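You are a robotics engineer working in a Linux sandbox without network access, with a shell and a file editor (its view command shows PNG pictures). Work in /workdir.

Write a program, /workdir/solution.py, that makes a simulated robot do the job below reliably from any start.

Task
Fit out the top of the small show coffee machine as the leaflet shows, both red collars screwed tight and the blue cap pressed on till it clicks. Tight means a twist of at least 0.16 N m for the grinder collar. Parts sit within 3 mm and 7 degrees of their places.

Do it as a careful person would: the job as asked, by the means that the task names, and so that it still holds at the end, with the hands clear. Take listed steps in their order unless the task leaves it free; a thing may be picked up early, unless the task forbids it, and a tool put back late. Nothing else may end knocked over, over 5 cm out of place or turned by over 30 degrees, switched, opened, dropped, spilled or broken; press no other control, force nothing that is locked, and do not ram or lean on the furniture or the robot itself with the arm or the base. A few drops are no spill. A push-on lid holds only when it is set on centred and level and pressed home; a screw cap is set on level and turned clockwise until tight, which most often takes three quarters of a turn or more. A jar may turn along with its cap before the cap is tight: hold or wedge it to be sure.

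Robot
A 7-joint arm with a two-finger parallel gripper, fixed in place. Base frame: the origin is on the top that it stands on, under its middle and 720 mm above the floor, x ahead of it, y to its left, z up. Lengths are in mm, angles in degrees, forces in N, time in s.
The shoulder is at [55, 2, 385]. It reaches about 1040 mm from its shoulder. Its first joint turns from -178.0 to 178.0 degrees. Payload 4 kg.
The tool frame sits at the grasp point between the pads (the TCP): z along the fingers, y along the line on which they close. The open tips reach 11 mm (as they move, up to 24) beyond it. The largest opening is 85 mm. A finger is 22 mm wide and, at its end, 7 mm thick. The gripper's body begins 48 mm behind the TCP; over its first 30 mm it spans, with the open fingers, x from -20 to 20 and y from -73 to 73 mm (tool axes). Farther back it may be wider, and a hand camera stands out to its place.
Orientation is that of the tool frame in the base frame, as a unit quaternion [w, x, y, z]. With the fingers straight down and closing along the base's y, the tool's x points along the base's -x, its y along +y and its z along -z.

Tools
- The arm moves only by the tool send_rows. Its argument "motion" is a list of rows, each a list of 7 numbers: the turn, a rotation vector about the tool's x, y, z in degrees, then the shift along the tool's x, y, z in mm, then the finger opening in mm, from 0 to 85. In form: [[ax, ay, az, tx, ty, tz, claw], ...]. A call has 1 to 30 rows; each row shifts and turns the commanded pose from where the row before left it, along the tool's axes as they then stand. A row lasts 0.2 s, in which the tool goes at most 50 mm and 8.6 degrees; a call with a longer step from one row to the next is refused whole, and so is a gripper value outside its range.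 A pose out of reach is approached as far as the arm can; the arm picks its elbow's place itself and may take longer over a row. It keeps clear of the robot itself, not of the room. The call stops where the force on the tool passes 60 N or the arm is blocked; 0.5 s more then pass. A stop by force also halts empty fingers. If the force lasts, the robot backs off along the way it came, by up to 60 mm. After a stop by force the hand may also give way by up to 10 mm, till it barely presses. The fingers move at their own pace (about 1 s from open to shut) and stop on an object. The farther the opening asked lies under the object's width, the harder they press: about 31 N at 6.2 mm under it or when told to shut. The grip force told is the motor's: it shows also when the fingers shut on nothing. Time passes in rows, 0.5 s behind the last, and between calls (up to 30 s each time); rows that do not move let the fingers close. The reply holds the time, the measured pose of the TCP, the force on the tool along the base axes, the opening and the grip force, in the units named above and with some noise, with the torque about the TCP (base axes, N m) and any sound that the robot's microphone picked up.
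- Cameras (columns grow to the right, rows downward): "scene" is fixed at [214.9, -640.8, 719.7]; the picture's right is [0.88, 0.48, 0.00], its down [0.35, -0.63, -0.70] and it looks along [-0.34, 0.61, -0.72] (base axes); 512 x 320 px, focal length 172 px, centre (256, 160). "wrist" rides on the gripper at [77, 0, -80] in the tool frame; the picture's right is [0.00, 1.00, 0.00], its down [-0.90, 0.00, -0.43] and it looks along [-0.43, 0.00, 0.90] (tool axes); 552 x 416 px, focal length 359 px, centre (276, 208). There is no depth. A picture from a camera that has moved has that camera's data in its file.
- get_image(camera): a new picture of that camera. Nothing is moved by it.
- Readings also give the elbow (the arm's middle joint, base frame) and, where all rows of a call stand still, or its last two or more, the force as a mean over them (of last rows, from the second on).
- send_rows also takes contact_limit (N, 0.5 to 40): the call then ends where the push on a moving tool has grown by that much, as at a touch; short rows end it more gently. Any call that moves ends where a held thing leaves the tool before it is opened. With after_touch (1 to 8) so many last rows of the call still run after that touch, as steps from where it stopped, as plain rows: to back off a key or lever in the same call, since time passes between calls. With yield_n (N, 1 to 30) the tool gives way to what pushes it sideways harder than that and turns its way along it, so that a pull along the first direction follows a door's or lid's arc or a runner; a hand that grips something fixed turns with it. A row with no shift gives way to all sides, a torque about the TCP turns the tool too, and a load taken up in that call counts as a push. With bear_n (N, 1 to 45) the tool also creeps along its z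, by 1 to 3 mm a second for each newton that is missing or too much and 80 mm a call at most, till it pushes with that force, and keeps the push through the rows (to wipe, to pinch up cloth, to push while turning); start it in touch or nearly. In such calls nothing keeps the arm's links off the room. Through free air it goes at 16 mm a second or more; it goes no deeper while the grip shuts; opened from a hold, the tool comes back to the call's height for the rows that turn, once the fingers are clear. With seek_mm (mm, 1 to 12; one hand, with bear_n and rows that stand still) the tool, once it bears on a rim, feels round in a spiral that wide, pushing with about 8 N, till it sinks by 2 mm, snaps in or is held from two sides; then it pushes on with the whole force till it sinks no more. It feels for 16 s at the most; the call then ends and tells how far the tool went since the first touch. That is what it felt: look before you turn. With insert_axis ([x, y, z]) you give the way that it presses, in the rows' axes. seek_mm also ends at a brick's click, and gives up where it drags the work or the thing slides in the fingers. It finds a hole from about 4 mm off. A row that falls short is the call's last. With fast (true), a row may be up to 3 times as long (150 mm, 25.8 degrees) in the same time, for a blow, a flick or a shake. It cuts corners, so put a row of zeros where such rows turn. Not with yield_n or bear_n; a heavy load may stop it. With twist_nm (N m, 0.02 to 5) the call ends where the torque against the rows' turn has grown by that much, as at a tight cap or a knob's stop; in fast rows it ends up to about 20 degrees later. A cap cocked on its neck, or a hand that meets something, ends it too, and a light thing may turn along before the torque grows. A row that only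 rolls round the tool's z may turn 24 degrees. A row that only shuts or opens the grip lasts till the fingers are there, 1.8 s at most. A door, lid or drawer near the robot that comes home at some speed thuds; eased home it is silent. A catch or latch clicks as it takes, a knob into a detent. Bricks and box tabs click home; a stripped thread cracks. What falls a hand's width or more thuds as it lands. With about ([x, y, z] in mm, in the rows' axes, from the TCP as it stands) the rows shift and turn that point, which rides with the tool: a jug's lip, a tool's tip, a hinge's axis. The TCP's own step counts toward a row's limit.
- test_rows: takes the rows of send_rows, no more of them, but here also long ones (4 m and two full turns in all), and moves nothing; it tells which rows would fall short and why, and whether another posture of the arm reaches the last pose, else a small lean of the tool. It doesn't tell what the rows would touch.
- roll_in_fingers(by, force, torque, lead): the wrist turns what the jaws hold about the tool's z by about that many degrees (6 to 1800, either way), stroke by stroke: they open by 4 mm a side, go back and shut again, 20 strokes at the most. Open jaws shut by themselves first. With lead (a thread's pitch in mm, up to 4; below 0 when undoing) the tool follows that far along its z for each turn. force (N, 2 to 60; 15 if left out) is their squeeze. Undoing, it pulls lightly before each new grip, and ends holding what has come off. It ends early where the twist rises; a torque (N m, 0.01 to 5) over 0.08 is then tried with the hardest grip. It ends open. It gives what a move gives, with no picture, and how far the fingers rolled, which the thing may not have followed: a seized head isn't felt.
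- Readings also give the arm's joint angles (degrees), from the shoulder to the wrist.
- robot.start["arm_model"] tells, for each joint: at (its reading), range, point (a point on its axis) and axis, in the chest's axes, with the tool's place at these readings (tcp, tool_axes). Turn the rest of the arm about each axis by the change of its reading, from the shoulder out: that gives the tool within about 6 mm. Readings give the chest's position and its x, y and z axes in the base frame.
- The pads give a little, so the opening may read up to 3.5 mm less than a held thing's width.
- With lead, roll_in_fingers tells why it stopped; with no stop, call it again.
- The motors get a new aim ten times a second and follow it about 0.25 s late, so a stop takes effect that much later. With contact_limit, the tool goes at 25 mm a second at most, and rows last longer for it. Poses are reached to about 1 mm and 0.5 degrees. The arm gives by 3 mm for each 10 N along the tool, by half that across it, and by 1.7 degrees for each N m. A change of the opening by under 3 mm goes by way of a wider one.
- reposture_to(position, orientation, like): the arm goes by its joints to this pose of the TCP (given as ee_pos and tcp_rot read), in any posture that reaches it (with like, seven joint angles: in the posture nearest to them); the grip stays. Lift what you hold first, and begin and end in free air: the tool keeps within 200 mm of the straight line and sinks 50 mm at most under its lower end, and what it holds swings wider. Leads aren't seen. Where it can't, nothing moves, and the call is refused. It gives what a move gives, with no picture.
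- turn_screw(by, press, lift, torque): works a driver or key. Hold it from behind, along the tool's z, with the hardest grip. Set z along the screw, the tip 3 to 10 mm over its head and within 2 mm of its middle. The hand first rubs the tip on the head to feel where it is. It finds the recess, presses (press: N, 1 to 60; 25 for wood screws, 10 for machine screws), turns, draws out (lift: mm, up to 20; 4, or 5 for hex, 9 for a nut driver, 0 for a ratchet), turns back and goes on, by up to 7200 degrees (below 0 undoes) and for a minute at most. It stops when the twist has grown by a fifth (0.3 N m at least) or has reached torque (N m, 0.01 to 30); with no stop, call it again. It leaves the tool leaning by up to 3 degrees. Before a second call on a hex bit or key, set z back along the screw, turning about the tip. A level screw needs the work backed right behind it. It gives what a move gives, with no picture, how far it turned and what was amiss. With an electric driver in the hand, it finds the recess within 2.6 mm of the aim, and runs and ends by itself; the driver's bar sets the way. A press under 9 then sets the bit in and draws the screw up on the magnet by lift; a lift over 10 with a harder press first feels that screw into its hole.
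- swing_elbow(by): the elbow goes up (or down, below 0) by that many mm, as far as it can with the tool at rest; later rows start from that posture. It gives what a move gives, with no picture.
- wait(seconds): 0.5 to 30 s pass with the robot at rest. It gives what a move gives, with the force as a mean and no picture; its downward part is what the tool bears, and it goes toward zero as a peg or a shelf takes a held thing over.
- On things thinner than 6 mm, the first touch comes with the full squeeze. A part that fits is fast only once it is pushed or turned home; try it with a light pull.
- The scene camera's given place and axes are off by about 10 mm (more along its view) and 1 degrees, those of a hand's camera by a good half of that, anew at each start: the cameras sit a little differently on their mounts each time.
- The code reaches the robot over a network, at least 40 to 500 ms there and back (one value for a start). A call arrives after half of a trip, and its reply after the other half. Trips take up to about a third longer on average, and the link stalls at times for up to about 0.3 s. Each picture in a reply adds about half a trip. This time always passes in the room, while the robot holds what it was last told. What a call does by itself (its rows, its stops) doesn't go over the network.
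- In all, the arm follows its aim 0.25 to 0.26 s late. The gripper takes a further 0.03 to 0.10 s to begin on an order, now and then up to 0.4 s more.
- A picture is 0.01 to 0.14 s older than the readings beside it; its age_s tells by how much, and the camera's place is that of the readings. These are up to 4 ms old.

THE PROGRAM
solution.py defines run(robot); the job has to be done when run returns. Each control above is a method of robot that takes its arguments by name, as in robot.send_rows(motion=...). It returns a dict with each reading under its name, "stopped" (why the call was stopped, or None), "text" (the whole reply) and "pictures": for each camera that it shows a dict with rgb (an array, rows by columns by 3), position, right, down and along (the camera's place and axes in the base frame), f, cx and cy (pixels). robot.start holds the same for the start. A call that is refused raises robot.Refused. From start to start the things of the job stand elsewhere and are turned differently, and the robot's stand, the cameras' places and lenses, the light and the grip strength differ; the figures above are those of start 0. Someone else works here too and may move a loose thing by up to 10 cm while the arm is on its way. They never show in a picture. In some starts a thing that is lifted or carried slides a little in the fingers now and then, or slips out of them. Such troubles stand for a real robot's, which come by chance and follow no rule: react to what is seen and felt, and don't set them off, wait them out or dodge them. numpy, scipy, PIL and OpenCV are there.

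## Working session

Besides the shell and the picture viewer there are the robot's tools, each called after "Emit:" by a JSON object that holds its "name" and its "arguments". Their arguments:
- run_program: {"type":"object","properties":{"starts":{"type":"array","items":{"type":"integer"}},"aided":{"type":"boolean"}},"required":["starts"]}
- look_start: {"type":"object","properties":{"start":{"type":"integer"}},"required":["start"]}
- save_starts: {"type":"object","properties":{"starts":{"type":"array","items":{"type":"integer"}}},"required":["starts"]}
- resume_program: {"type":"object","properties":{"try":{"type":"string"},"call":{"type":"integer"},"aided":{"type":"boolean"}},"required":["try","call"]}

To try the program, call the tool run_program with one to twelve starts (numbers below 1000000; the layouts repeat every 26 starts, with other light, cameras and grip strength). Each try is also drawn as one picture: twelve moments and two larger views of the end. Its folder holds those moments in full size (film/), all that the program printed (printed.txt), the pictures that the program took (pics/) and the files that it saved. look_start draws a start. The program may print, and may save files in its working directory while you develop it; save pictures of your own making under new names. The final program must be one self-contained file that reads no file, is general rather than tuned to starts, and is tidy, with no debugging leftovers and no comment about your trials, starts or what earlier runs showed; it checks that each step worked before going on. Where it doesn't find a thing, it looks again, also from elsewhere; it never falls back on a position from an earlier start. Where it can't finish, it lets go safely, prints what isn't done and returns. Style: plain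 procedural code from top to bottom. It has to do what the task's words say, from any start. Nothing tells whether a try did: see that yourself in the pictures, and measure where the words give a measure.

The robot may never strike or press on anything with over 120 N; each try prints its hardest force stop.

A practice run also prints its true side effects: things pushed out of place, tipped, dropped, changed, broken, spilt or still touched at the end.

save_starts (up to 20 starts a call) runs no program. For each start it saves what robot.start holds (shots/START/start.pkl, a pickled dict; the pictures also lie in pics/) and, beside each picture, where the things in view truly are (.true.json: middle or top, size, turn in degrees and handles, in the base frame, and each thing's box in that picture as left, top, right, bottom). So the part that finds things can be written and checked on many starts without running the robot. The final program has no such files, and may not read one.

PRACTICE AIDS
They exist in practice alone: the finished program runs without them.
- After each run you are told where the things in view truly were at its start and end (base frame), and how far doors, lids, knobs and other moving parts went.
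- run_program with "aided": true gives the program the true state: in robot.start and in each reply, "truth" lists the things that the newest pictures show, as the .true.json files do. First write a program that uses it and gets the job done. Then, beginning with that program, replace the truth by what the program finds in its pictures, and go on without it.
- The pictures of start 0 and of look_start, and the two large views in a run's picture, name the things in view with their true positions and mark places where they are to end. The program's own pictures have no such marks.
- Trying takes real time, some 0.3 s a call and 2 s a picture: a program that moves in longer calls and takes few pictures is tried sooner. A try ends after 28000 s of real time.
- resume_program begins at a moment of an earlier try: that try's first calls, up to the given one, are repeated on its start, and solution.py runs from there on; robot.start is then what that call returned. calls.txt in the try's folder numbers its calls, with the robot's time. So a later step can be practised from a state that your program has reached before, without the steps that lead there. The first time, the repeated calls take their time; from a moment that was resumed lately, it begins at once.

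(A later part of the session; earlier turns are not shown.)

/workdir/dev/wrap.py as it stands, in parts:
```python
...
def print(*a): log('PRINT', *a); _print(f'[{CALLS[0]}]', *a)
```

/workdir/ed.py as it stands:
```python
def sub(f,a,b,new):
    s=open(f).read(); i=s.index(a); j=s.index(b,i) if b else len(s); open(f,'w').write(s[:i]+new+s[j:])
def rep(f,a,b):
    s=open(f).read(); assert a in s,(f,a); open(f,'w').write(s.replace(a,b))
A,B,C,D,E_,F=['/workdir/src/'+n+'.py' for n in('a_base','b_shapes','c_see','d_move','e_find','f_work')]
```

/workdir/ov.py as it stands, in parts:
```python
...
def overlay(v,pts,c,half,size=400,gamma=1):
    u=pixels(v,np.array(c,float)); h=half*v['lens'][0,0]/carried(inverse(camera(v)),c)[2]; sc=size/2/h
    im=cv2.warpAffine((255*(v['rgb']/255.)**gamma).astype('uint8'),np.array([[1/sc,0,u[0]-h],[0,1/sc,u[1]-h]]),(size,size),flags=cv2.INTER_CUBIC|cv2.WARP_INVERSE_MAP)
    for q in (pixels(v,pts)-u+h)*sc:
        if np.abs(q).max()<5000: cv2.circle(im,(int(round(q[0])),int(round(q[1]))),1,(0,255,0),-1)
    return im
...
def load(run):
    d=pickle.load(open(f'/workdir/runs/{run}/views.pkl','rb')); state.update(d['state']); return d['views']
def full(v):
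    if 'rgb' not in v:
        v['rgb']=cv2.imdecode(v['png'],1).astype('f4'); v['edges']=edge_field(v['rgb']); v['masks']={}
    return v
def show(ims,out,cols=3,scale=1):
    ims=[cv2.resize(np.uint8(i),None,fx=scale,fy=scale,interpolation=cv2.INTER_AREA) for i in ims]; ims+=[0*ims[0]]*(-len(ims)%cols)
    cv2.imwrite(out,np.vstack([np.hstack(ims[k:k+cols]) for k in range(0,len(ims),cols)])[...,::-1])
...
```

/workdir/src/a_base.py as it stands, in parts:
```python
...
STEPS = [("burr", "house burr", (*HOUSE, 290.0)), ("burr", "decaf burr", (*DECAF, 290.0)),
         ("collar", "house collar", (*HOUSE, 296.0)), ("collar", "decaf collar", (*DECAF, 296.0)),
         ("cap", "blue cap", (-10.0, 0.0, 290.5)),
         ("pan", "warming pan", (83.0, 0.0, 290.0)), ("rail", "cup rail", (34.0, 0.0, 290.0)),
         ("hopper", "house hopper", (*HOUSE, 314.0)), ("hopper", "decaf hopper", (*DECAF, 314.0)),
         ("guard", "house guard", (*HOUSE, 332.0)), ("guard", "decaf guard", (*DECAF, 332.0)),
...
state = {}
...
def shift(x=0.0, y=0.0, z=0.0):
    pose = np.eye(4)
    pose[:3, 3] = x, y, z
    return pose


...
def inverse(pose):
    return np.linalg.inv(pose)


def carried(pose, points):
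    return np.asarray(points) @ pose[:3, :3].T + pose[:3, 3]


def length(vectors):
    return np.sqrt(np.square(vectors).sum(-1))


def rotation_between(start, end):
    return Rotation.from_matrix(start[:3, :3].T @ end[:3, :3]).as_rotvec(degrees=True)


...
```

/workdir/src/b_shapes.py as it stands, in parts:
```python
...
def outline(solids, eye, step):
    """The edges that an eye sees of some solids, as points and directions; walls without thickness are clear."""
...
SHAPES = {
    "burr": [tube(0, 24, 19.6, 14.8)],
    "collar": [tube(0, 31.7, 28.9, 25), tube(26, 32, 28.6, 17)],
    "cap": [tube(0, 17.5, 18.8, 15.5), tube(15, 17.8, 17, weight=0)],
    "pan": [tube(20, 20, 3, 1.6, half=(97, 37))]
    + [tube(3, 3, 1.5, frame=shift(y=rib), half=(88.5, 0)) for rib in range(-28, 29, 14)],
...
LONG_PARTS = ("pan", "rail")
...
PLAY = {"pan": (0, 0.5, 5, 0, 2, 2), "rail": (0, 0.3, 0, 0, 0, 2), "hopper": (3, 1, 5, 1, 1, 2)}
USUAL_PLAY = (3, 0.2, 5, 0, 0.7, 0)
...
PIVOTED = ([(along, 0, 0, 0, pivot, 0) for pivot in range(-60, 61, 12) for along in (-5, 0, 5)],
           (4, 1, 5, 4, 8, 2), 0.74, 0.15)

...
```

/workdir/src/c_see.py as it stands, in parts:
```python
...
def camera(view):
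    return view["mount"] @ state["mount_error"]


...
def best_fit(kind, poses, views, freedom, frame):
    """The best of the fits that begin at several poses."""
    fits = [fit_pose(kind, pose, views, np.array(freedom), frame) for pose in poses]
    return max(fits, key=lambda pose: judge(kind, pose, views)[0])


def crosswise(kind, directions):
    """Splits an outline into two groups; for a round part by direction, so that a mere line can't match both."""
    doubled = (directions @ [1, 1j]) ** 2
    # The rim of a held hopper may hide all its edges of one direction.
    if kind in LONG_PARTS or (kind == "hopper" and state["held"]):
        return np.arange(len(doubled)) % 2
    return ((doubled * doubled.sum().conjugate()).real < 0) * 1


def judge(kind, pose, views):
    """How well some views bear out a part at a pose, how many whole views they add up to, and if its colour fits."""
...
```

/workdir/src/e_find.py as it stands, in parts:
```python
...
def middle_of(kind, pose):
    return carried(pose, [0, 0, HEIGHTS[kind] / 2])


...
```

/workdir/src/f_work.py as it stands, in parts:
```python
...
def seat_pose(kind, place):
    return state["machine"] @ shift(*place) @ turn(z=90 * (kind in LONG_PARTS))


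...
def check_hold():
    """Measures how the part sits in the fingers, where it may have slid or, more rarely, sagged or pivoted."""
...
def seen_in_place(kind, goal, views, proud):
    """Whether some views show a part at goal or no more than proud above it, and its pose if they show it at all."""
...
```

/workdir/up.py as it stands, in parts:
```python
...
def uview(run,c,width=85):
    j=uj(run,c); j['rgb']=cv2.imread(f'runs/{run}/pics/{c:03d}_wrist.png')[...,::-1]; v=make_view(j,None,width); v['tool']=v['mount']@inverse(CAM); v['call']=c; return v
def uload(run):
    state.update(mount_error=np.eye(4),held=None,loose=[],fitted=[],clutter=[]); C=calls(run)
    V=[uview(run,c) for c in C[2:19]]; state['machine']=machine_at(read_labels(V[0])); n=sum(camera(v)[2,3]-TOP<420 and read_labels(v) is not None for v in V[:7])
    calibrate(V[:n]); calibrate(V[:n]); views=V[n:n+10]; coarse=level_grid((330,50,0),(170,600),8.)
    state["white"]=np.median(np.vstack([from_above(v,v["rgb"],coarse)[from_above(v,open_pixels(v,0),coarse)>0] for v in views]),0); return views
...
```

```bash
cd /workdir && export OMP_NUM_THREADS=1 OPENBLAS_NUM_THREADS=1 && cat > e1.py <<'EOF'
from ed import *
rep(C,'''    # The rim of a held hopper may hide all its edges of one direction.
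    if kind in LONG_PARTS or (kind == "hopper" and state["held"]):''','''    # The fingers or the background may hide all of a held part's edges of one direction.
    if kind in LONG_PARTS or state["held"]:''')
rep(B,'''(4, 1, 5, 4, 8, 2), 0.74, 0.15)''','''(4, 0.3, 5, 0.5, 8, 0.5), 0.74, 0.15)''')
EOF
python3 e1.py; nproc; cat > t_p2.py <<'EOF'
from up import *
import ov
G=ov.__dict__
C=pickle.load(open('piv_cases.pkl','rb'))
part,n=int(sys.argv[1]),int(sys.argv[2])
def tryit(name,k,v,hold,T):
    state['held']=dict(kind=k,hold=hold); state['tool']=v['tool']; G['take_view']=lambda:v
    pose=v['tool']@inverse(hold); pads=v['tool']@shift(z=12)
    a=best_fit(k,[shift(z=-s)@pose for s in(0,4,8)],[v],PLAY.get(k,USUAL_PLAY),pads)
    check_hold(); X=v['tool']@inverse(state['held']['hold'])
    print(name,k,'true',T and T['tilt'],'stage1 %.2f'%judge(k,a,[v])[0],'| %.2f t%d e%.1f'%(judge(k,X,[v])[0],np.degrees(np.arccos(min(1,X[2,2]))),length(middle_of(k,X)-(T['centre'] if T else middle_of(k,pose)))),state['held']['seen'],flush=True)
if part==0:
  r='046_start1050'; uload(r); v=uview(r,165,57.5); tryit(r,'collar',v,inverse(shift(1,0,58)@seat_pose('collar',STEPS[2][2]))@v['tool'],None)
for r,v,hold,T,S in C[part::n]:
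    state.update(S); full(v); tryit(f"{r[:3]}_{r[9:]} {v['call']}",v['held']['kind'],v,hold,T)
EOF
for i in 0 1 2 3; do python3 t_p2.py $i 4 > /tmp/p2_$i.txt 2>&1 & done; wait; cat /tmp/p2_*.txt | sort
```

```text
1
020_37 357 guard true 0 stage1 0.70 | 0.70 t0 e0.5 True
020_37 387 guard true 0 stage1 0.51 | 0.51 t0 e0.8 True
020_38 188 cap true 0 stage1 0.89 | 0.89 t0 e0.8 True
020_40 347 guard true 0 stage1 0.76 | 0.76 t0 e0.4 True
020_41 340 guard true 0 stage1 0.70 | 0.70 t0 e0.5 True
020_47 122 burr true 40 stage1 0.08 | 1.03 t41 e4.0 True
020_47 126 burr true 40 stage1 0.08 | 1.04 t41 e4.1 True
020_47 131 burr true 36 stage1 0.13 | 1.08 t39 e3.3 True
020_47 177 burr true 33 stage1 0.36 | 0.90 t29 e1.1 True
020_47 182 burr true 32 stage1 0.25 | 0.85 t27 e1.0 True
020_47 187 burr true 32 stage1 0.27 | 0.86 t30 e0.4 True
020_47 204 burr true 31 stage1 0.34 | 0.78 t32 e0.7 True
020_47 236 burr true 31 stage1 0.33 | 0.82 t29 e5.4 True
020_47 240 burr true 30 stage1 0.32 | 0.78 t38 e1.1 True
020_49 367 guard true 0 stage1 0.74 | 0.74 t0 e0.5 True
020_50 545 guard true 0 stage1 0.58 | 0.58 t0 e1.6 True
023_13 333 guard true 0 stage1 0.74 | 0.74 t0 e1.0 True
023_3 694 collar true 111 stage1 0.07 | 1.02 t64 e6.8 True
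023_3 736 collar true 173 stage1 0.75 | 0.75 t7 e0.9 True
023_3 739 collar true 165 stage1 0.78 | 0.78 t18 e4.1 True
025_107 216 collar true 2 stage1 0.68 | 0.68 t1 e8.6 True
025_107 494 black lid true 3 stage1 0.69 | 0.69 t1 e0.4 True
025_124 370 guard true 1 stage1 0.77 | 0.77 t0 e0.8 True
025_37 403 guard true 0 stage1 0.72 | 0.72 t0 e1.6 True
025_37 433 guard true 0 stage1 0.59 | 0.59 t0 e1.0 True
031_137 248 collar true 180 stage1 0.64 | 0.64 t2 e7.0 True
031_137 253 collar true 178 stage1 0.64 | 0.64 t0 e5.9 True
031_137 258 collar true 177 stage1 0.65 | 0.65 t0 e6.8 True
031_137 275 collar true 177 stage1 0.65 | 0.65 t0 e8.5 True
031_137 307 collar true 177 stage1 0.65 | 0.65 t0 e9.5 True
031_140 415 guard true 1 stage1 0.63 | 0.63 t0 e0.6 True
031_145 377 guard true 1 stage1 0.73 | 0.73 t1 e0.5 True
037_163 421 guard true 1 stage1 0.72 | 0.72 t0 e0.5 True
037_164 397 guard true 1 stage1 0.64 | 0.64 t0 e1.0 True
037_167 414 guard true 0 stage1 0.53 | 0.53 t0 e0.7 True
037_174 465 guard true 1 stage1 0.80 | 0.80 t0 e1.0 True
037_181 299 burr true 13 stage1 0.59 | 1.01 t13 e0.9 True
046_start1050 collar true None stage1 0.99 | 0.99 t0 e0.5 True
```

```bash
cd /workdir && cat src/*.py > solution.py && awk 'length>120' solution.py; python3 -m py_compile solution.py && python3 -m pyflakes solution.py 2>/dev/null; cp -r src bak/src_047; cp solution.py bak/solution_047.py
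```

```text
(no output)
```

Emit:
{"name": "run_program", "arguments": {"starts": [1076,1059,1060,1061,1062,1063,1065,1066,1067,1068,1069,1070]}}

```text
start 1076: the program ran to its end; ended at 1324 s after 551 calls; force stops 0; side effects: none; picture: runs/047_start1076/film.png
truly, at the start (base frame, mm): cup rail middle [478.0, 522.0, 29.0], turned -80.0 degrees; finger guard middle [359.0, -501.0, 28.0], turned -131.0 degrees; ring burr middle [388.0, 451.0, 12.0], turned 141.0 degrees; empty bean hopper middle [74.0, 324.0, 43.0], turned -28.0 degrees; finger guard middle [356.0, 321.0, 28.0], turned -63.0 degrees; decaf lid middle [133.0, 632.0, 15.0], turned -120.0 degrees; tablet chute cap middle [478.0, -419.0, 10.0], turned -32.0 degrees; grinder collar middle [464.0, 329.0, 16.0], turned 50.0 degrees
truly, at the end (base frame, mm): cup warming pan middle [411.0, 101.0, 300.0], turned -90.0 degrees; cup rail middle [361.0, 100.0, 319.0], turned -90.0 degrees; empty bean hopper middle [238.0, 28.0, 357.0], turned 160.0 degrees; finger guard middle [238.0, 28.0, 360.0], turned -57.0 degrees; house lid middle [238.0, 27.0, 408.0], turned -114.0 degrees; empty bean hopper middle [238.0, 172.0, 357.0], turned -68.0 degrees; decaf lid middle [238.0, 172.0, 408.0], turned -160.0 degrees; tablet chute cap middle [317.0, 100.0, 300.0], turned 29.0 degrees; grinder collar middle [237.0, 28.0, 312.0], turned -14.0 degrees; grinder collar middle [237.0, 172.0, 312.0], turned 60.0 degrees
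house collar: the collar does not sit in its place
cup rail: the rail slipped out of the fingers
house guard: the guard is no longer where it was
All parts are fitted.

start 1059: the program ran to its end; ended at 1139 s after 467 calls; force stops 0; side effects: none; picture: runs/047_start1059/film.png
truly, at the start (base frame, mm): cup warming pan middle [489.0, -216.0, 10.0], turned 89.0 degrees; cup rail middle [495.0, 410.0, 29.0], turned -90.0 degrees; ring burr middle [523.0, -427.0, 12.0], turned 119.0 degrees; empty bean hopper middle [338.0, -221.0, 43.0], turned -14.0 degrees; finger guard middle [339.0, -518.0, 28.0], turned -114.0 degrees; house lid middle [255.0, -400.0, 15.0], turned 90.0 degrees; ring burr middle [418.0, 311.0, 12.0], turned 146.0 degrees; empty bean hopper middle [234.0, 333.0, 43.0], turned 176.0 degrees; finger guard middle [436.0, 585.0, 28.0], turned -22.0 degrees; decaf lid middle [147.0, 530.0, 15.0], turned -134.0 degrees; tablet chute cap middle [492.0, -507.0, 10.0], turned -173.0 degrees; grinder collar middle [431.0, -407.0, 16.0], turned 163.0 degrees; grinder collar middle [367.0, 395.0, 16.0], turned 152.0 degrees
truly, at the end (base frame, mm): cup warming pan middle [410.0, 49.0, 300.0], turned -90.0 degrees; cup rail middle [361.0, 50.0, 319.0], turned -90.0 degrees; empty bean hopper middle [237.0, -21.0, 357.0], turned 25.0 degrees; finger guard middle [237.0, -21.0, 360.0], turned -33.0 degrees; house lid middle [237.0, -21.0, 408.0], turned 150.0 degrees; empty bean hopper middle [237.0, 122.0, 357.0], turned 148.0 degrees; finger guard middle [236.0, 122.0, 360.0], turned 178.0 degrees; decaf lid middle [236.0, 122.0, 408.0], turned -174.0 degrees; tablet chute cap middle [317.0, 50.0, 300.0], turned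 -102.0 degrees; grinder collar middle [237.0, -22.0, 312.0], turned -147.0 degrees; grinder collar middle [237.0, 122.0, 312.0], turned 142.0 degrees
house burr: the burr is no longer where it was
All parts are fitted.

start 1060: the program ran to its end; ended at 1329 s after 599 calls; force stops 0; side effects: none; picture: runs/047_start1060/film.png
truly, at the start (base frame, mm): cup warming pan middle [499.0, -296.0, 10.0], turned 91.0 degrees; ring burr middle [262.0, -181.0, 12.0], turned 125.0 degrees; empty bean hopper middle [251.0, -308.0, 43.0], turned -89.0 degrees; finger guard middle [353.0, -187.0, 28.0], turned 160.0 degrees; house lid middle [291.0, -509.0, 15.0], turned 146.0 degrees; empty bean hopper middle [213.0, 359.0, 43.0], turned -68.0 degrees; finger guard middle [351.0, 413.0, 28.0], turned -112.0 degrees; decaf lid middle [140.0, 556.0, 15.0], turned 39.0 degrees; tablet chute cap middle [432.0, -492.0, 10.0], turned 51.0 degrees; grinder collar middle [458.0, -132.0, 16.0], turned 80.0 degrees; grinder collar middle [453.0, 372.0, 16.0], turned 92.0 degrees
truly, at the end (base frame, mm): cup warming pan middle [411.0, 49.0, 300.0], turned -90.0 degrees; cup rail middle [361.0, 50.0, 319.0], turned -90.0 degrees; empty bean hopper middle [237.0, -21.0, 357.0], turned -49.0 degrees; finger guard middle [236.0, -21.0, 360.0], turned -62.0 degrees; house lid middle [237.0, -22.0, 408.0], turned -153.0 degrees; empty bean hopper middle [237.0, 122.0, 357.0], turned -88.0 degrees; decaf lid middle [238.0, 122.0, 408.0], turned -1.0 degrees; tablet chute cap middle [317.0, 50.0, 300.0], turned 121.0 degrees; grinder collar middle [237.0, -22.0, 312.0], turned 146.0 degrees; grinder collar middle [237.0, 122.0, 312.0], turned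 82.0 degrees
warming pan: the pan slipped out of the fingers
warming pan: the pan slipped out of the fingers
warming pan: the pan slipped out of the fingers
house hopper: the hopper slipped out of the fingers
All parts are fitted.

start 1061: the program ran to its end; ended at 1019 s after 452 calls; force stops 0; side effects: none; picture: runs/047_start1061/film.png
truly, at the start (base frame, mm): cup warming pan middle [496.0, -271.0, 10.0], turned 93.0 degrees; cup rail middle [484.0, 410.0, 29.0], turned -100.0 degrees; ring burr middle [502.0, -121.0, 12.0], turned -156.0 degrees; empty bean hopper middle [244.0, -192.0, 43.0], turned -16.0 degrees; finger guard middle [400.0, -446.0, 28.0], turned 161.0 degrees; house lid middle [253.0, -438.0, 15.0], turned -45.0 degrees; empty bean hopper middle [355.0, 289.0, 43.0], turned 67.0 degrees; finger guard middle [279.0, 469.0, 28.0], turned -171.0 degrees; decaf lid middle [104.0, 469.0, 15.0], turned 160.0 degrees; tablet chute cap middle [365.0, -284.0, 10.0], turned 80.0 degrees; grinder collar middle [479.0, -468.0, 16.0], turned 98.0 degrees; grinder collar middle [399.0, 424.0, 16.0], turned -167.0 degrees
truly, at the end (base frame, mm): cup warming pan middle [411.0, 49.0, 300.0], turned -90.0 degrees; cup rail middle [361.0, 50.0, 319.0], turned -90.0 degrees; empty bean hopper middle [237.0, -21.0, 357.0], turned 32.0 degrees; finger guard middle [238.0, -21.0, 360.0], turned -40.0 degrees; house lid middle [237.0, -22.0, 408.0], turned 15.0 degrees; empty bean hopper middle [237.0, 123.0, 357.0], turned 64.0 degrees; decaf lid middle [237.0, 122.0, 408.0], turned 110.0 degrees; tablet chute cap middle [317.0, 50.0, 300.0], turned 139.0 degrees; grinder collar middle [237.0, -22.0, 312.0], turned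 147.0 degrees; grinder collar middle [237.0, 122.0, 312.0], turned -157.0 degrees
All parts are fitted.

start 1062: the program ran to its end; ended at 994 s after 444 calls; force stops 0; side effects: none; picture: runs/047_start1062/film.png
truly, at the start (base frame, mm): cup warming pan middle [485.0, -203.0, 10.0], turned 89.0 degrees; cup rail middle [524.0, 432.0, 29.0], turned 89.0 degrees; ring burr middle [459.0, -438.0, 12.0], turned -17.0 degrees; empty bean hopper middle [247.0, -273.0, 43.0], turned 68.0 degrees; finger guard middle [478.0, -361.0, 28.0], turned -137.0 degrees; house lid middle [247.0, -459.0, 15.0], turned 71.0 degrees; ring burr middle [425.0, 475.0, 12.0], turned -70.0 degrees; empty bean hopper middle [172.0, 279.0, 43.0], turned 2.0 degrees; finger guard middle [300.0, 242.0, 28.0], turned 39.0 degrees; decaf lid middle [204.0, 427.0, 15.0], turned 93.0 degrees; tablet chute cap middle [369.0, -447.0, 10.0], turned -120.0 degrees; grinder collar middle [392.0, -241.0, 16.0], turned 89.0 degrees; grinder collar middle [398.0, 288.0, 16.0], turned -71.0 degrees
truly, at the end (base frame, mm): cup warming pan middle [411.0, 51.0, 300.0], turned -90.0 degrees; cup rail middle [361.0, 50.0, 319.0], turned 90.0 degrees; empty bean hopper middle [237.0, -23.0, 357.0], turned 128.0 degrees; finger guard middle [237.0, -23.0, 360.0], turned 23.0 degrees; house lid middle [236.0, -23.0, 408.0], turned 142.0 degrees; empty bean hopper middle [238.0, 122.0, 357.0], turned -55.0 degrees; decaf lid middle [237.0, 122.0, 408.0], turned 63.0 degrees; tablet chute cap middle [317.0, 50.0, 300.0], turned -50.0 degrees; grinder collar middle [237.0, -22.0, 312.0], turned 119.0 degrees; grinder collar middle [237.0, 122.0, 312.0], turned -70.0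 degrees
All parts are fitted.

start 1063: the program ran to its end; ended at 1030 s after 461 calls; force stops 0; side effects: none; picture: runs/047_start1063/film.png
truly, at the start (base frame, mm): cup rail middle [350.0, 230.0, 29.0], turned 6.0 degrees; ring burr middle [487.0, -489.0, 12.0], turned -58.0 degrees; house lid middle [249.0, -419.0, 15.0], turned 93.0 degrees; ring burr middle [337.0, 585.0, 12.0], turned 139.0 degrees; empty bean hopper middle [144.0, 362.0, 43.0], turned -82.0 degrees; finger guard middle [388.0, 408.0, 28.0], turned 98.0 degrees; decaf lid middle [116.0, 536.0, 15.0], turned -153.0 degrees; tablet chute cap middle [280.0, -535.0, 10.0], turned -108.0 degrees; grinder collar middle [458.0, 502.0, 16.0], turned 174.0 degrees
truly, at the end (base frame, mm): cup warming pan middle [409.0, 50.0, 300.0], turned 90.0 degrees; cup rail middle [350.0, 49.0, 324.0], turned -87.0 degrees; empty bean hopper middle [237.0, -22.0, 357.0], turned 148.0 degrees; finger guard middle [238.0, -22.0, 360.0], turned -156.0 degrees; house lid middle [237.0, -23.0, 408.0], turned 153.0 degrees; empty bean hopper middle [237.0, 122.0, 357.0], turned -124.0 degrees; finger guard middle [237.0, 121.0, 360.0], turned 88.0 degrees; decaf lid middle [237.0, 121.0, 408.0], turned 157.0 degrees; tablet chute cap middle [317.0, 50.0, 300.0], turned -17.0 degrees; grinder collar middle [237.0, -22.0, 312.0], turned 80.0 degrees; grinder collar middle [237.0, 122.0, 312.0], turned 165.0 degrees
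decaf burr: the burr slipped out of the fingers
All parts are fitted.

start 1065: the program ran to its end; ended at 1080 s after 472 calls; force stops 0; side effects: none; picture: runs/047_start1065/film.png
truly, at the start (base frame, mm): cup warming pan middle [453.0, -227.0, 10.0], turned 92.0 degrees; cup rail middle [475.0, 400.0, 29.0], turned 90.0 degrees; ring burr middle [487.0, -399.0, 12.0], turned -5.0 degrees; empty bean hopper middle [313.0, -194.0, 43.0], turned 108.0 degrees; finger guard middle [405.0, -431.0, 28.0], turned 11.0 degrees; house lid middle [256.0, -503.0, 15.0], turned -17.0 degrees; ring burr middle [529.0, 391.0, 12.0], turned 163.0 degrees; empty bean hopper middle [368.0, 266.0, 43.0], turned -157.0 degrees; finger guard middle [325.0, 565.0, 28.0], turned -134.0 degrees; decaf lid middle [155.0, 467.0, 15.0], turned 59.0 degrees; tablet chute cap middle [428.0, -518.0, 10.0], turned 17.0 degrees; grinder collar middle [250.0, -348.0, 16.0], turned -31.0 degrees; grinder collar middle [341.0, 423.0, 16.0], turned -2.0 degrees
truly, at the end (base frame, mm): cup warming pan middle [410.0, 49.0, 300.0], turned -90.0 degrees; cup rail middle [361.0, 50.0, 319.0], turned 90.0 degrees; empty bean hopper middle [237.0, -22.0, 357.0], turned 150.0 degrees; finger guard middle [237.0, -21.0, 360.0], turned 162.0 degrees; house lid middle [237.0, -21.0, 408.0], turned 53.0 degrees; empty bean hopper middle [237.0, 122.0, 357.0], turned -147.0 degrees; finger guard middle [237.0, 121.0, 360.0], turned -129.0 degrees; decaf lid middle [236.0, 123.0, 408.0], turned 19.0 degrees; tablet chute cap middle [317.0, 50.0, 300.0], turned 87.0 degrees; grinder collar middle [237.0, -22.0, 312.0], turned 29.0 degrees; grinder collar middle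 [237.0, 122.0, 312.0], turned -22.0 degrees
house burr: the burr is no longer where it was
house burr: the burr slipped out of the fingers
All parts are fitted.

start 1066: the program ran to its end; ended at 1242 s after 524 calls; force stops 0; side effects: none; picture: runs/047_start1066/film.png
truly, at the start (base frame, mm): cup warming pan middle [479.0, -293.0, 10.0], turned 97.0 degrees; ring burr middle [383.0, -156.0, 12.0], turned 101.0 degrees; empty bean hopper middle [252.0, -196.0, 43.0], turned 77.0 degrees; finger guard middle [249.0, -319.0, 28.0], turned -158.0 degrees; house lid middle [300.0, -492.0, 15.0], turned -81.0 degrees; decaf lid middle [322.0, 636.0, 15.0], turned -93.0 degrees; tablet chute cap middle [431.0, -456.0, 10.0], turned 115.0 degrees; grinder collar middle [344.0, -318.0, 16.0], turned 100.0 degrees
truly, at the end (base frame, mm): cup warming pan middle [410.0, 49.0, 300.0], turned -90.0 degrees; cup rail middle [361.0, 51.0, 319.0], turned 90.0 degrees; empty bean hopper middle [237.0, -22.0, 357.0], turned 128.0 degrees; finger guard middle [237.0, -22.0, 360.0], turned -99.0 degrees; house lid middle [237.0, -22.0, 408.0], turned -26.0 degrees; empty bean hopper middle [237.0, 123.0, 357.0], turned 118.0 degrees; finger guard middle [237.0, 123.0, 360.0], turned 119.0 degrees; decaf lid middle [238.0, 122.0, 408.0], turned -33.0 degrees; tablet chute cap middle [317.0, 50.0, 300.0], turned -175.0 degrees; grinder collar middle [237.0, -22.0, 312.0], turned 141.0 degrees; grinder collar middle [237.0, 122.0, 312.0], turned 96.0 degrees
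decaf burr: the burr slipped out of the fingers
All parts are fitted.

start 1067: the program ran to its end; ended at 957 s after 408 calls; force stops 0; side effects: none; picture: runs/047_start1067/film.png
truly, at the start (base frame, mm): cup warming pan middle [487.0, -330.0, 10.0], turned 96.0 degrees; cup rail middle [502.0, 224.0, 29.0], turned 87.0 degrees; ring burr middle [387.0, -293.0, 12.0], turned 67.0 degrees; empty bean hopper middle [253.0, -324.0, 43.0], turned -171.0 degrees; finger guard middle [319.0, -624.0, 28.0], turned 158.0 degrees; house lid middle [254.0, -509.0, 15.0], turned 175.0 degrees; ring burr middle [360.0, 185.0, 12.0], turned -85.0 degrees; finger guard middle [426.0, 401.0, 28.0], turned 3.0 degrees; decaf lid middle [154.0, 381.0, 15.0], turned -132.0 degrees; tablet chute cap middle [434.0, -539.0, 10.0], turned -73.0 degrees; grinder collar middle [377.0, -423.0, 16.0], turned 73.0 degrees; grinder collar middle [386.0, 281.0, 16.0], turned 18.0 degrees
truly, at the end (base frame, mm): cup warming pan middle [410.0, -49.0, 300.0], turned 90.0 degrees; cup rail middle [361.0, -50.0, 319.0], turned -90.0 degrees; empty bean hopper middle [237.0, -122.0, 357.0], turned -134.0 degrees; finger guard middle [236.0, -122.0, 360.0], turned 119.0 degrees; house lid middle [237.0, -122.0, 408.0], turned 155.0 degrees; empty bean hopper middle [238.0, 23.0, 357.0], turned -121.0 degrees; finger guard middle [238.0, 22.0, 360.0], turned -147.0 degrees; decaf lid middle [237.0, 22.0, 408.0], turned 167.0 degrees; tablet chute cap middle [317.0, -50.0, 300.0], turned -34.0 degrees; grinder collar middle [237.0, -122.0, 312.0], turned 92.0 degrees; grinder collar middle [237.0, 22.0, 312.0], turned -1.0 degrees
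All parts are fitted.

start 1068: the program ran to its end; ended at 887 s after 358 calls; force stops 0; side effects: pressed on light wall with the arm or base; picture: runs/047_start1068/film.png
truly, at the start (base frame, mm): cup rail middle [497.0, 382.0, 29.0], turned 92.0 degrees; house lid middle [361.0, -550.0, 15.0], turned 14.0 degrees; ring burr middle [390.0, 406.0, 12.0], turned 4.0 degrees; empty bean hopper middle [193.0, 287.0, 43.0], turned -127.0 degrees; finger guard middle [391.0, 263.0, 28.0], turned 167.0 degrees; decaf lid middle [158.0, 582.0, 15.0], turned -115.0 degrees; grinder collar middle [324.0, 559.0, 16.0], turned 17.0 degrees
truly, at the end (base frame, mm): cup warming pan middle [410.0, 49.0, 300.0], turned -90.0 degrees; cup rail middle [361.0, 50.0, 319.0], turned 90.0 degrees; empty bean hopper middle [214.0, -323.0, 38.0], turned 22.0 degrees; finger guard middle [275.0, -439.0, 28.0], turned 177.0 degrees; house lid middle [361.0, -550.0, 15.0], turned 14.0 degrees; ring burr middle [237.0, 122.0, 302.0], turned -7.0 degrees; empty bean hopper middle [193.0, 287.0, 43.0], turned -127.0 degrees; finger guard middle [391.0, 263.0, 28.0], turned 167.0 degrees; decaf lid middle [158.0, 582.0, 15.0], turned -115.0 degrees; tablet chute cap middle [317.0, 50.0, 300.0], turned 83.0 degrees; grinder collar middle [237.0, -22.0, 312.0], turned 107.0 degrees; grinder collar middle [237.0, 122.0, 312.0], turned -2.0 degrees; leaflet middle [9.0, -418.0, 133.0], turned 109.0 degrees
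decaf collar: the collar slipped out of the fingers
house hopper: the hopper slipped out of the fingers
house hopper: the arm was stopped on its way (stopped in row 3: the arm was blocked (upper arm on something outside); the commanded pose is now the measured one)
house hopper: the arm was stopped on its way (stopped in row 3: the arm was blocked (upper arm on something outside); the commanded pose is now the measured one)
house hopper: the arm was stopped on its way (stopped in row 4: the arm was blocked (upper arm on something outside); the commanded pose is now the measured one)
house hopper: the arm was stopped on its way (stopped in row 5: the arm was blocked (upper arm on something outside); the commanded pose is now the measured one)
house hopper: the arm was stopped on its way (stopped in row 3: the arm was blocked (upper arm on something outside); the commanded pose is now the measured one)
house hopper: the arm was stopped on its way (stopped in row 3: the arm was blocked (upper arm on something outside); the commanded pose is now the measured one)
Not done: house hopper, decaf hopper, house guard, decaf guard, house lid, decaf lid

start 1069: the program ran to its end; ended at 1135 s after 509 calls; force stops 0; side effects: none; picture: runs/047_start1069/film.png
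truly, at the start (base frame, mm): cup warming pan middle [479.0, -277.0, 10.0], turned 87.0 degrees; cup rail middle [438.0, 517.0, 29.0], turned 119.0 degrees; ring burr middle [145.0, -130.0, 12.0], turned 175.0 degrees; empty bean hopper middle [259.0, -328.0, 43.0], turned -3.0 degrees; finger guard middle [385.0, -240.0, 28.0], turned -18.0 degrees; house lid middle [271.0, -585.0, 15.0], turned -101.0 degrees; ring burr middle [385.0, 267.0, 12.0], turned -8.0 degrees; empty bean hopper middle [198.0, 223.0, 43.0], turned -142.0 degrees; finger guard middle [488.0, 198.0, 28.0], turned 148.0 degrees; decaf lid middle [150.0, 518.0, 15.0], turned -95.0 degrees; tablet chute cap middle [303.0, -433.0, 10.0], turned -128.0 degrees; grinder collar middle [443.0, -485.0, 16.0], turned -16.0 degrees; grinder collar middle [298.0, 377.0, 16.0], turned 79.0 degrees
truly, at the end (base frame, mm): cup warming pan middle [411.0, -1.0, 300.0], turned -90.0 degrees; cup rail middle [361.0, 0.0, 319.0], turned 90.0 degrees; empty bean hopper middle [238.0, -72.0, 357.0], turned 48.0 degrees; finger guard middle [238.0, -72.0, 360.0], turned -27.0 degrees; house lid middle [237.0, -72.0, 408.0], turned -131.0 degrees; empty bean hopper middle [238.0, 72.0, 357.0], turned -152.0 degrees; decaf lid middle [237.0, 72.0, 408.0], turned -145.0 degrees; tablet chute cap middle [317.0, 0.0, 300.0], turned -58.0 degrees; grinder collar middle [237.0, -72.0, 312.0], turned -8.0 degrees; grinder collar middle [237.0, 72.0, 312.0], turned 49.0 degrees
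house collar: the collar is no longer where it was
All parts are fitted.

start 1070: the program ran to its end; ended at 1030 s after 472 calls; force stops 0; side effects: none; picture: runs/047_start1070/film.png
truly, at the start (base frame, mm): cup warming pan middle [492.0, -200.0, 10.0], turned 92.0 degrees; cup rail middle [485.0, 391.0, 29.0], turned 103.0 degrees; empty bean hopper middle [272.0, -154.0, 43.0], turned 79.0 degrees; finger guard middle [238.0, -292.0, 28.0], turned -161.0 degrees; house lid middle [318.0, -428.0, 15.0], turned 89.0 degrees; ring burr middle [341.0, 312.0, 12.0], turned 151.0 degrees; empty bean hopper middle [180.0, 320.0, 43.0], turned 0.0 degrees; finger guard middle [417.0, 634.0, 28.0], turned 155.0 degrees; decaf lid middle [191.0, 453.0, 15.0], turned 91.0 degrees; tablet chute cap middle [455.0, -428.0, 10.0], turned -31.0 degrees; grinder collar middle [378.0, -306.0, 16.0], turned -165.0 degrees; grinder collar middle [324.0, 520.0, 16.0], turned 82.0 degrees
truly, at the end (base frame, mm): cup warming pan middle [410.0, 99.0, 300.0], turned -90.0 degrees; cup rail middle [361.0, 101.0, 319.0], turned 90.0 degrees; empty bean hopper middle [237.0, 28.0, 357.0], turned 109.0 degrees; finger guard middle [237.0, 28.0, 360.0], turned -95.0 degrees; house lid middle [237.0, 28.0, 408.0], turned 172.0 degrees; empty bean hopper middle [238.0, 172.0, 357.0], turned 9.0 degrees; decaf lid middle [237.0, 171.0, 408.0], turned -12.0 degrees; tablet chute cap middle [317.0, 100.0, 300.0], turned 39.0 degrees; grinder collar middle [237.0, 28.0, 312.0], turned -104.0 degrees; grinder collar middle [237.0, 172.0, 312.0], turned 62.0 degrees
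decaf lid: the orange lid slipped out of the fingers
All parts are fitted.
```

```bash
cd /workdir && cat up.py && ls runs/047_start1063/pics | tail -70 | grep png | tr '\n' ' '; sed -n '1,3p' runs/047_start1063/calls.txt | cut -c1-300; ls runs/047_start1063 runs/047_start1063/film
```

```text
from ov import *
import json,os
CAM=shift(*CAMERA_PLACE); CAM[:3,:3]=np.c_[[0,1,0],np.cross(CAMERA_AXIS,[0,1,0]),CAMERA_AXIS]
def calls(run): return sorted(int(os.path.basename(f).split('_')[0]) for f in glob.glob(f'runs/{run}/pics/*wrist.json'))
def uj(run,c): return json.load(open(f'runs/{run}/pics/{c:03d}_wrist.json'))
def uview(run,c,width=85):
    j=uj(run,c); j['rgb']=cv2.imread(f'runs/{run}/pics/{c:03d}_wrist.png')[...,::-1]; v=make_view(j,None,width); v['tool']=v['mount']@inverse(CAM); v['call']=c; return v
def uload(run):
    state.update(mount_error=np.eye(4),held=None,loose=[],fitted=[],clutter=[]); C=calls(run)
    V=[uview(run,c) for c in C[2:19]]; state['machine']=machine_at(read_labels(V[0])); n=sum(camera(v)[2,3]-TOP<420 and read_labels(v) is not None for v in V[:7])
    calibrate(V[:n]); calibrate(V[:n]); views=V[n:n+10]; coarse=level_grid((330,50,0),(170,600),8.)
    state["white"]=np.median(np.vstack([from_above(v,v["rgb"],coarse)[from_above(v,open_pixels(v,0),coarse)>0] for v in views]),0); return views
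if __name__=='__main__':
    ims=[]
    for a in sys.argv[4:]:
        r,c=a.split(':'); cs=[k for k in calls(r) if int(c.split('..')[0])<=k<=int(c.split('..')[1])] if '..' in c else map(int,c.split(','))
        ims+=[lab(cv2.resize(cv2.imread(f'runs/{r}/pics/{k:03d}_wrist.png')[...,::-1],None,fx=float(sys.argv[3]),fy=float(sys.argv[3]),interpolation=cv2.INTER_AREA),f'{r[-4:]} {k}') for k in cs]
    show(ims,sys.argv[1],int(sys.argv[2]))
334_wrist.png 342_wrist.png 345_wrist.png 348_wrist.png 350_wrist.png 360_wrist.png 365_wrist.png 371_wrist.png 375_wrist.png 381_wrist.png 383_wrist.png 391_wrist.png 397_wrist.png 403_wrist.png 407_wrist.png 409_wrist.png 418_wrist.png 424_wrist.png 430_wrist.png 432_wrist.png 434_wrist.png 442_wrist.png 448_wrist.png 454_wrist.png 457_wrist.png 459_wrist.png 469_wrist.png 475_wrist.png 481_wrist.png 486_wrist.png 488_wrist.png 497_wrist.png 503_wrist.png 506_wrist.png 509_wrist.png 1 8.5 s reposture_to
2 8.6 s get_image
3 8.8 s get_image
runs/047_start1063:
calls.txt
film
film.png
pics
printed.txt
solution.py

runs/047_start1063/film:
00_0s.png
01_27s.png
02_64s.png
03_88s.png
04_135s.png
05_170s.png
06_241s.png
07_356s.png
08_515s.png
09_647s.png
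10_890s.png
11_1030s.png
```

View /workdir/runs/047_start1063/film.png

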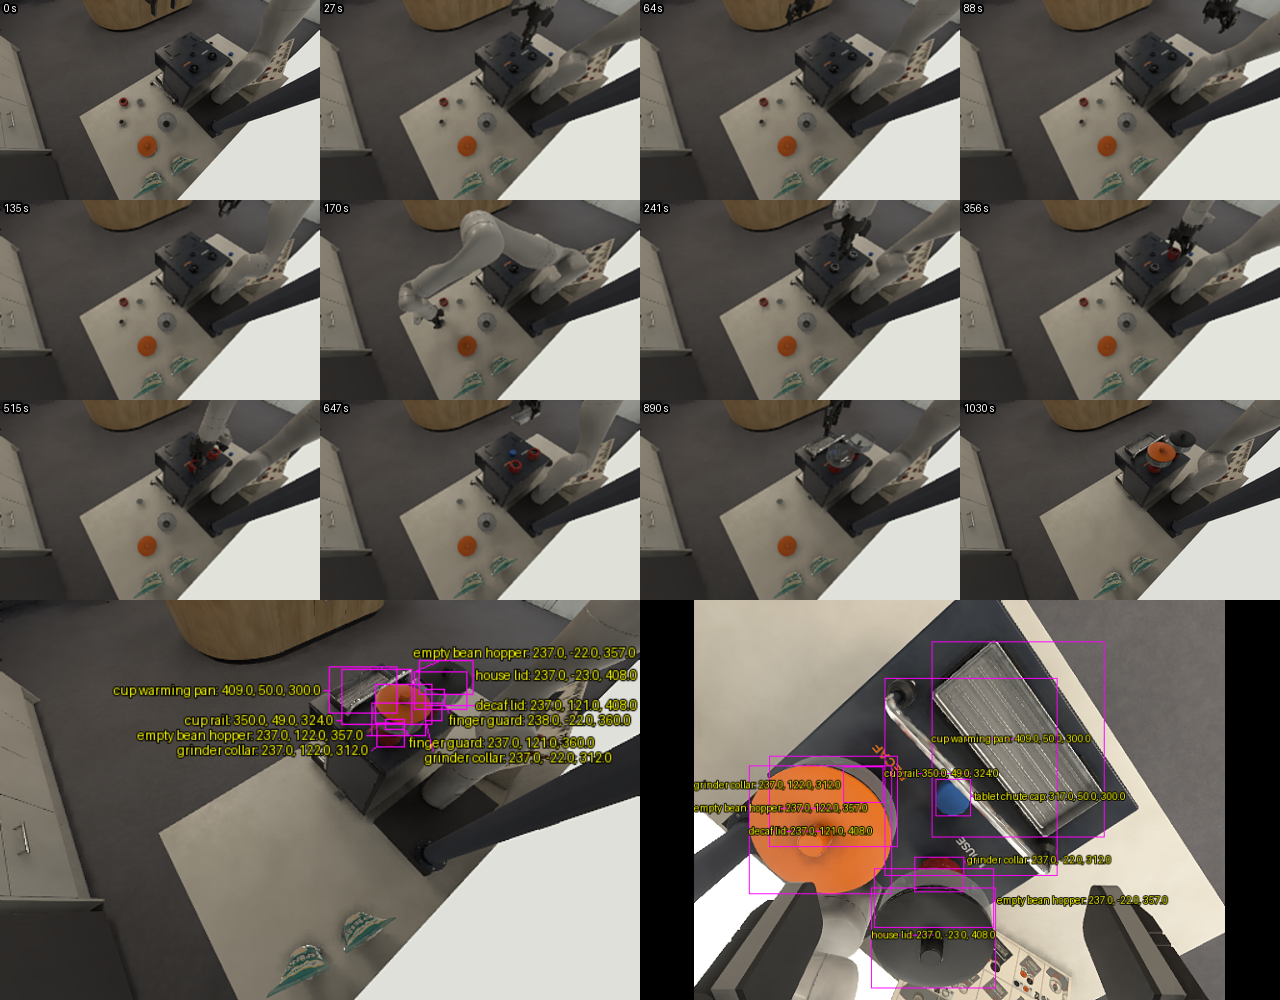

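```bash
cd /workdir && export OMP_NUM_THREADS=1 OPENBLAS_NUM_THREADS=1; ls runs/047_start1063/pics | grep png | tr '\n' ' '; python3 up.py pics/a.png 5 0.6 047_start1063:300..350 047_start1063:497..510; tail -30 runs/047_start1063/calls.txt | cut -c1-200
```

```text
000_scene.png 000_wrist.png 003_wrist.png 004_wrist.png 009_wrist.png 011_wrist.png 015_wrist.png 017_wrist.png 021_wrist.png 023_wrist.png 031_wrist.png 037_wrist.png 041_wrist.png 045_wrist.png 048_wrist.png 051_wrist.png 054_wrist.png 059_wrist.png 061_wrist.png 068_wrist.png 073_wrist.png 077_wrist.png 079_wrist.png 091_wrist.png 098_wrist.png 105_wrist.png 108_wrist.png 111_wrist.png 120_wrist.png 123_wrist.png 128_wrist.png 134_wrist.png 136_wrist.png 139_wrist.png 142_wrist.png 151_wrist.png 158_wrist.png 161_wrist.png 165_wrist.png 169_wrist.png 171_wrist.png 180_wrist.png 186_wrist.png 200_wrist.png 205_wrist.png 208_wrist.png 211_wrist.png 219_wrist.png 226_wrist.png 239_wrist.png 245_wrist.png 248_wrist.png 250_wrist.png 261_wrist.png 267_wrist.png 276_wrist.png 279_wrist.png 283_wrist.png 285_wrist.png 288_wrist.png 297_wrist.png 313_wrist.png 316_wrist.png 320_wrist.png 322_wrist.png 325_wrist.png 334_wrist.png 342_wrist.png 345_wrist.png 348_wrist.png 350_wrist.png 360_wrist.png 365_wrist.png 371_wrist.png 375_wrist.png 381_wrist.png 383_wrist.png 391_wrist.png 397_wrist.png 403_wrist.png 407_wrist.png 409_wrist.png 418_wrist.png 424_wrist.png 430_wrist.png 432_wrist.png 434_wrist.png 442_wrist.png 448_wrist.png 454_wrist.png 457_wrist.png 459_wrist.png 469_wrist.png 475_wrist.png 481_wrist.png 486_wrist.png 488_wrist.png 497_wrist.png 503_wrist.png 506_wrist.png 509_wrist.png 432 983.6 s send_rows
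433 985.7 s reposture_to
434 985.8 s get_image
435 988.1 s send_rows
436 990.1 s send_rows
437 992.0 s reposture_to
438 992.1 s get_image
439 995.0 s send_rows
440 995.1 s get_image
441 996.0 s send_rows
442 998.0 s send_rows
443 999.2 s send_rows
444 1001.6 s send_rows
445 1004.3 s send_rows
446 1006.5 s send_rows
447 1008.7 s send_rows
448 1010.9 s send_rows
449 1011.0 s get_image
450 1013.7 s send_rows
451 1016.8 s send_rows
452 1018.0 s send_rows
453 1019.3 s send_rows
454 1021.1 s send_rows
455 1021.3 s get_image
456 1023.5 s send_rows
457 1025.3 s send_rows
458 1025.4 s get_image
459 1027.7 s send_rows
460 1029.9 s send_rows
461 1030.0 s get_image
```

View /workdir/pics/a.png

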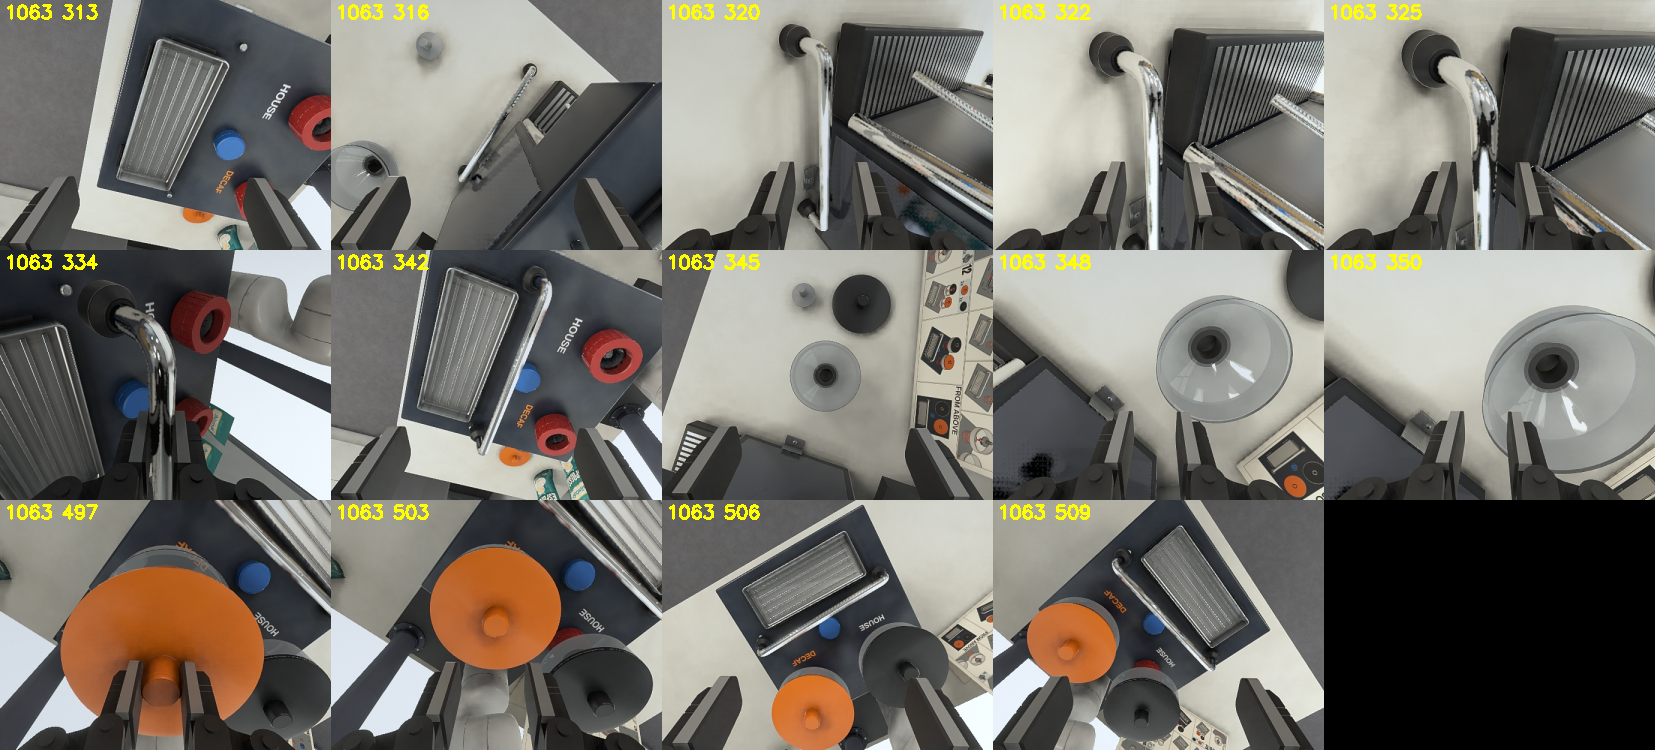

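```bash
cd /workdir && export OMP_NUM_THREADS=1 OPENBLAS_NUM_THREADS=1; cat > t_r.py <<'EOF'
from up import *
r='047_start1063'; uload(r)
g=seat_pose('rail',STEPS[6][2]); ims=[]
for c in (342,365,391,397,448,454,503,506,509):
    v=uview(r,c); ok,p=seen_in_place('rail',g,[v],0)
    print(c,ok,p is not None and (middle_of('rail',p)-middle_of('rail',g),rotation_between(g,p),judge('rail',p,[v])))
    if c in(342,506,509):
        ims.append(overlay(v,carried(g,outline(SHAPES['rail'],carried(inverse(g),camera(v)[:3,3]),5)[0]),middle_of('rail',g),130,700,0.6))
f=cv2.imread(f'runs/{r}/film.png')[600:1000,694:1225,::-1]; v['rgb']=cv2.resize(f,(552,416)).astype('f4')
ims.append(overlay(v,carried(g,outline(SHAPES['rail'],carried(inverse(g),camera(v)[:3,3]),5)[0]),middle_of('rail',g),130,700,0.6))
show(ims,'pics/a.png',2)
EOF
python3 t_r.py; sed -n '285,312p' runs/047_start1063/calls.txt
```

```text
342 True (array([ 0.17, -0.33,  3.06]), array([ 2.46, -0.57, -0.76]), (np.float64(0.36082699339808394), np.float64(1.0), np.True_))
365 True (array([-0.68,  0.14, -0.5 ]), array([-0.9 , -0.1 , -0.36]), (np.float64(0.6964239253621756), np.float64(0.011875410913872453), np.True_))
391 False (array([0.27, 1.3 , 5.97]), array([-0.91, -1.09, -0.46]), (np.float64(0.41000597496340774), np.float64(0.26261065589341576), np.True_))
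397 True (array([ 0.29, -0.03,  5.02]), array([-1.5 , -1.08, -0.39]), (np.float64(0.35780382031574076), np.float64(0.2841756568908773), np.True_))
448 False (array([-4.26, -0.84, 15.65]), array([-0.05, -0.69,  0.32]), (np.float64(0.41473426136894165), np.float64(0.2857993797966978), np.True_))
454 False False
503 True (array([ 1.47, -1.83, -0.9 ]), array([-0.32,  0.79, -0.19]), (np.float64(0.44354683161321445), np.float64(0.1574193971381272), np.True_))
506 True (array([-0.7 , -0.72,  3.33]), array([-1.16, -0.48, -0.67]), (np.float64(0.36775329947066815), np.float64(1.0), np.True_))
509 False False
285 708.1 s send_rows
286 710.5 s send_rows
287 713.4 s send_rows
288 716.2 s send_rows
289 718.8 s send_rows
290 720.6 s reposture_to
291 723.2 s send_rows
292 723.3 s get_image
293 725.8 s send_rows
294 729.3 s send_rows
295 730.3 s send_rows
296 731.7 s send_rows
297 733.5 s send_rows
298 735.5 s send_rows
299 737.3 s send_rows
300 737.4 s get_image
301 741.5 s send_rows
302 743.9 s send_rows
303 744.0 s get_image
304 746.2 s send_rows
305 747.8 s send_rows
306 747.9 s get_image
307 750.9 s send_rows
308 751.0 s get_image
309 752.0 s send_rows
310 754.0 s send_rows
311 755.2 s send_rows
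312 757.6 s send_rows
```

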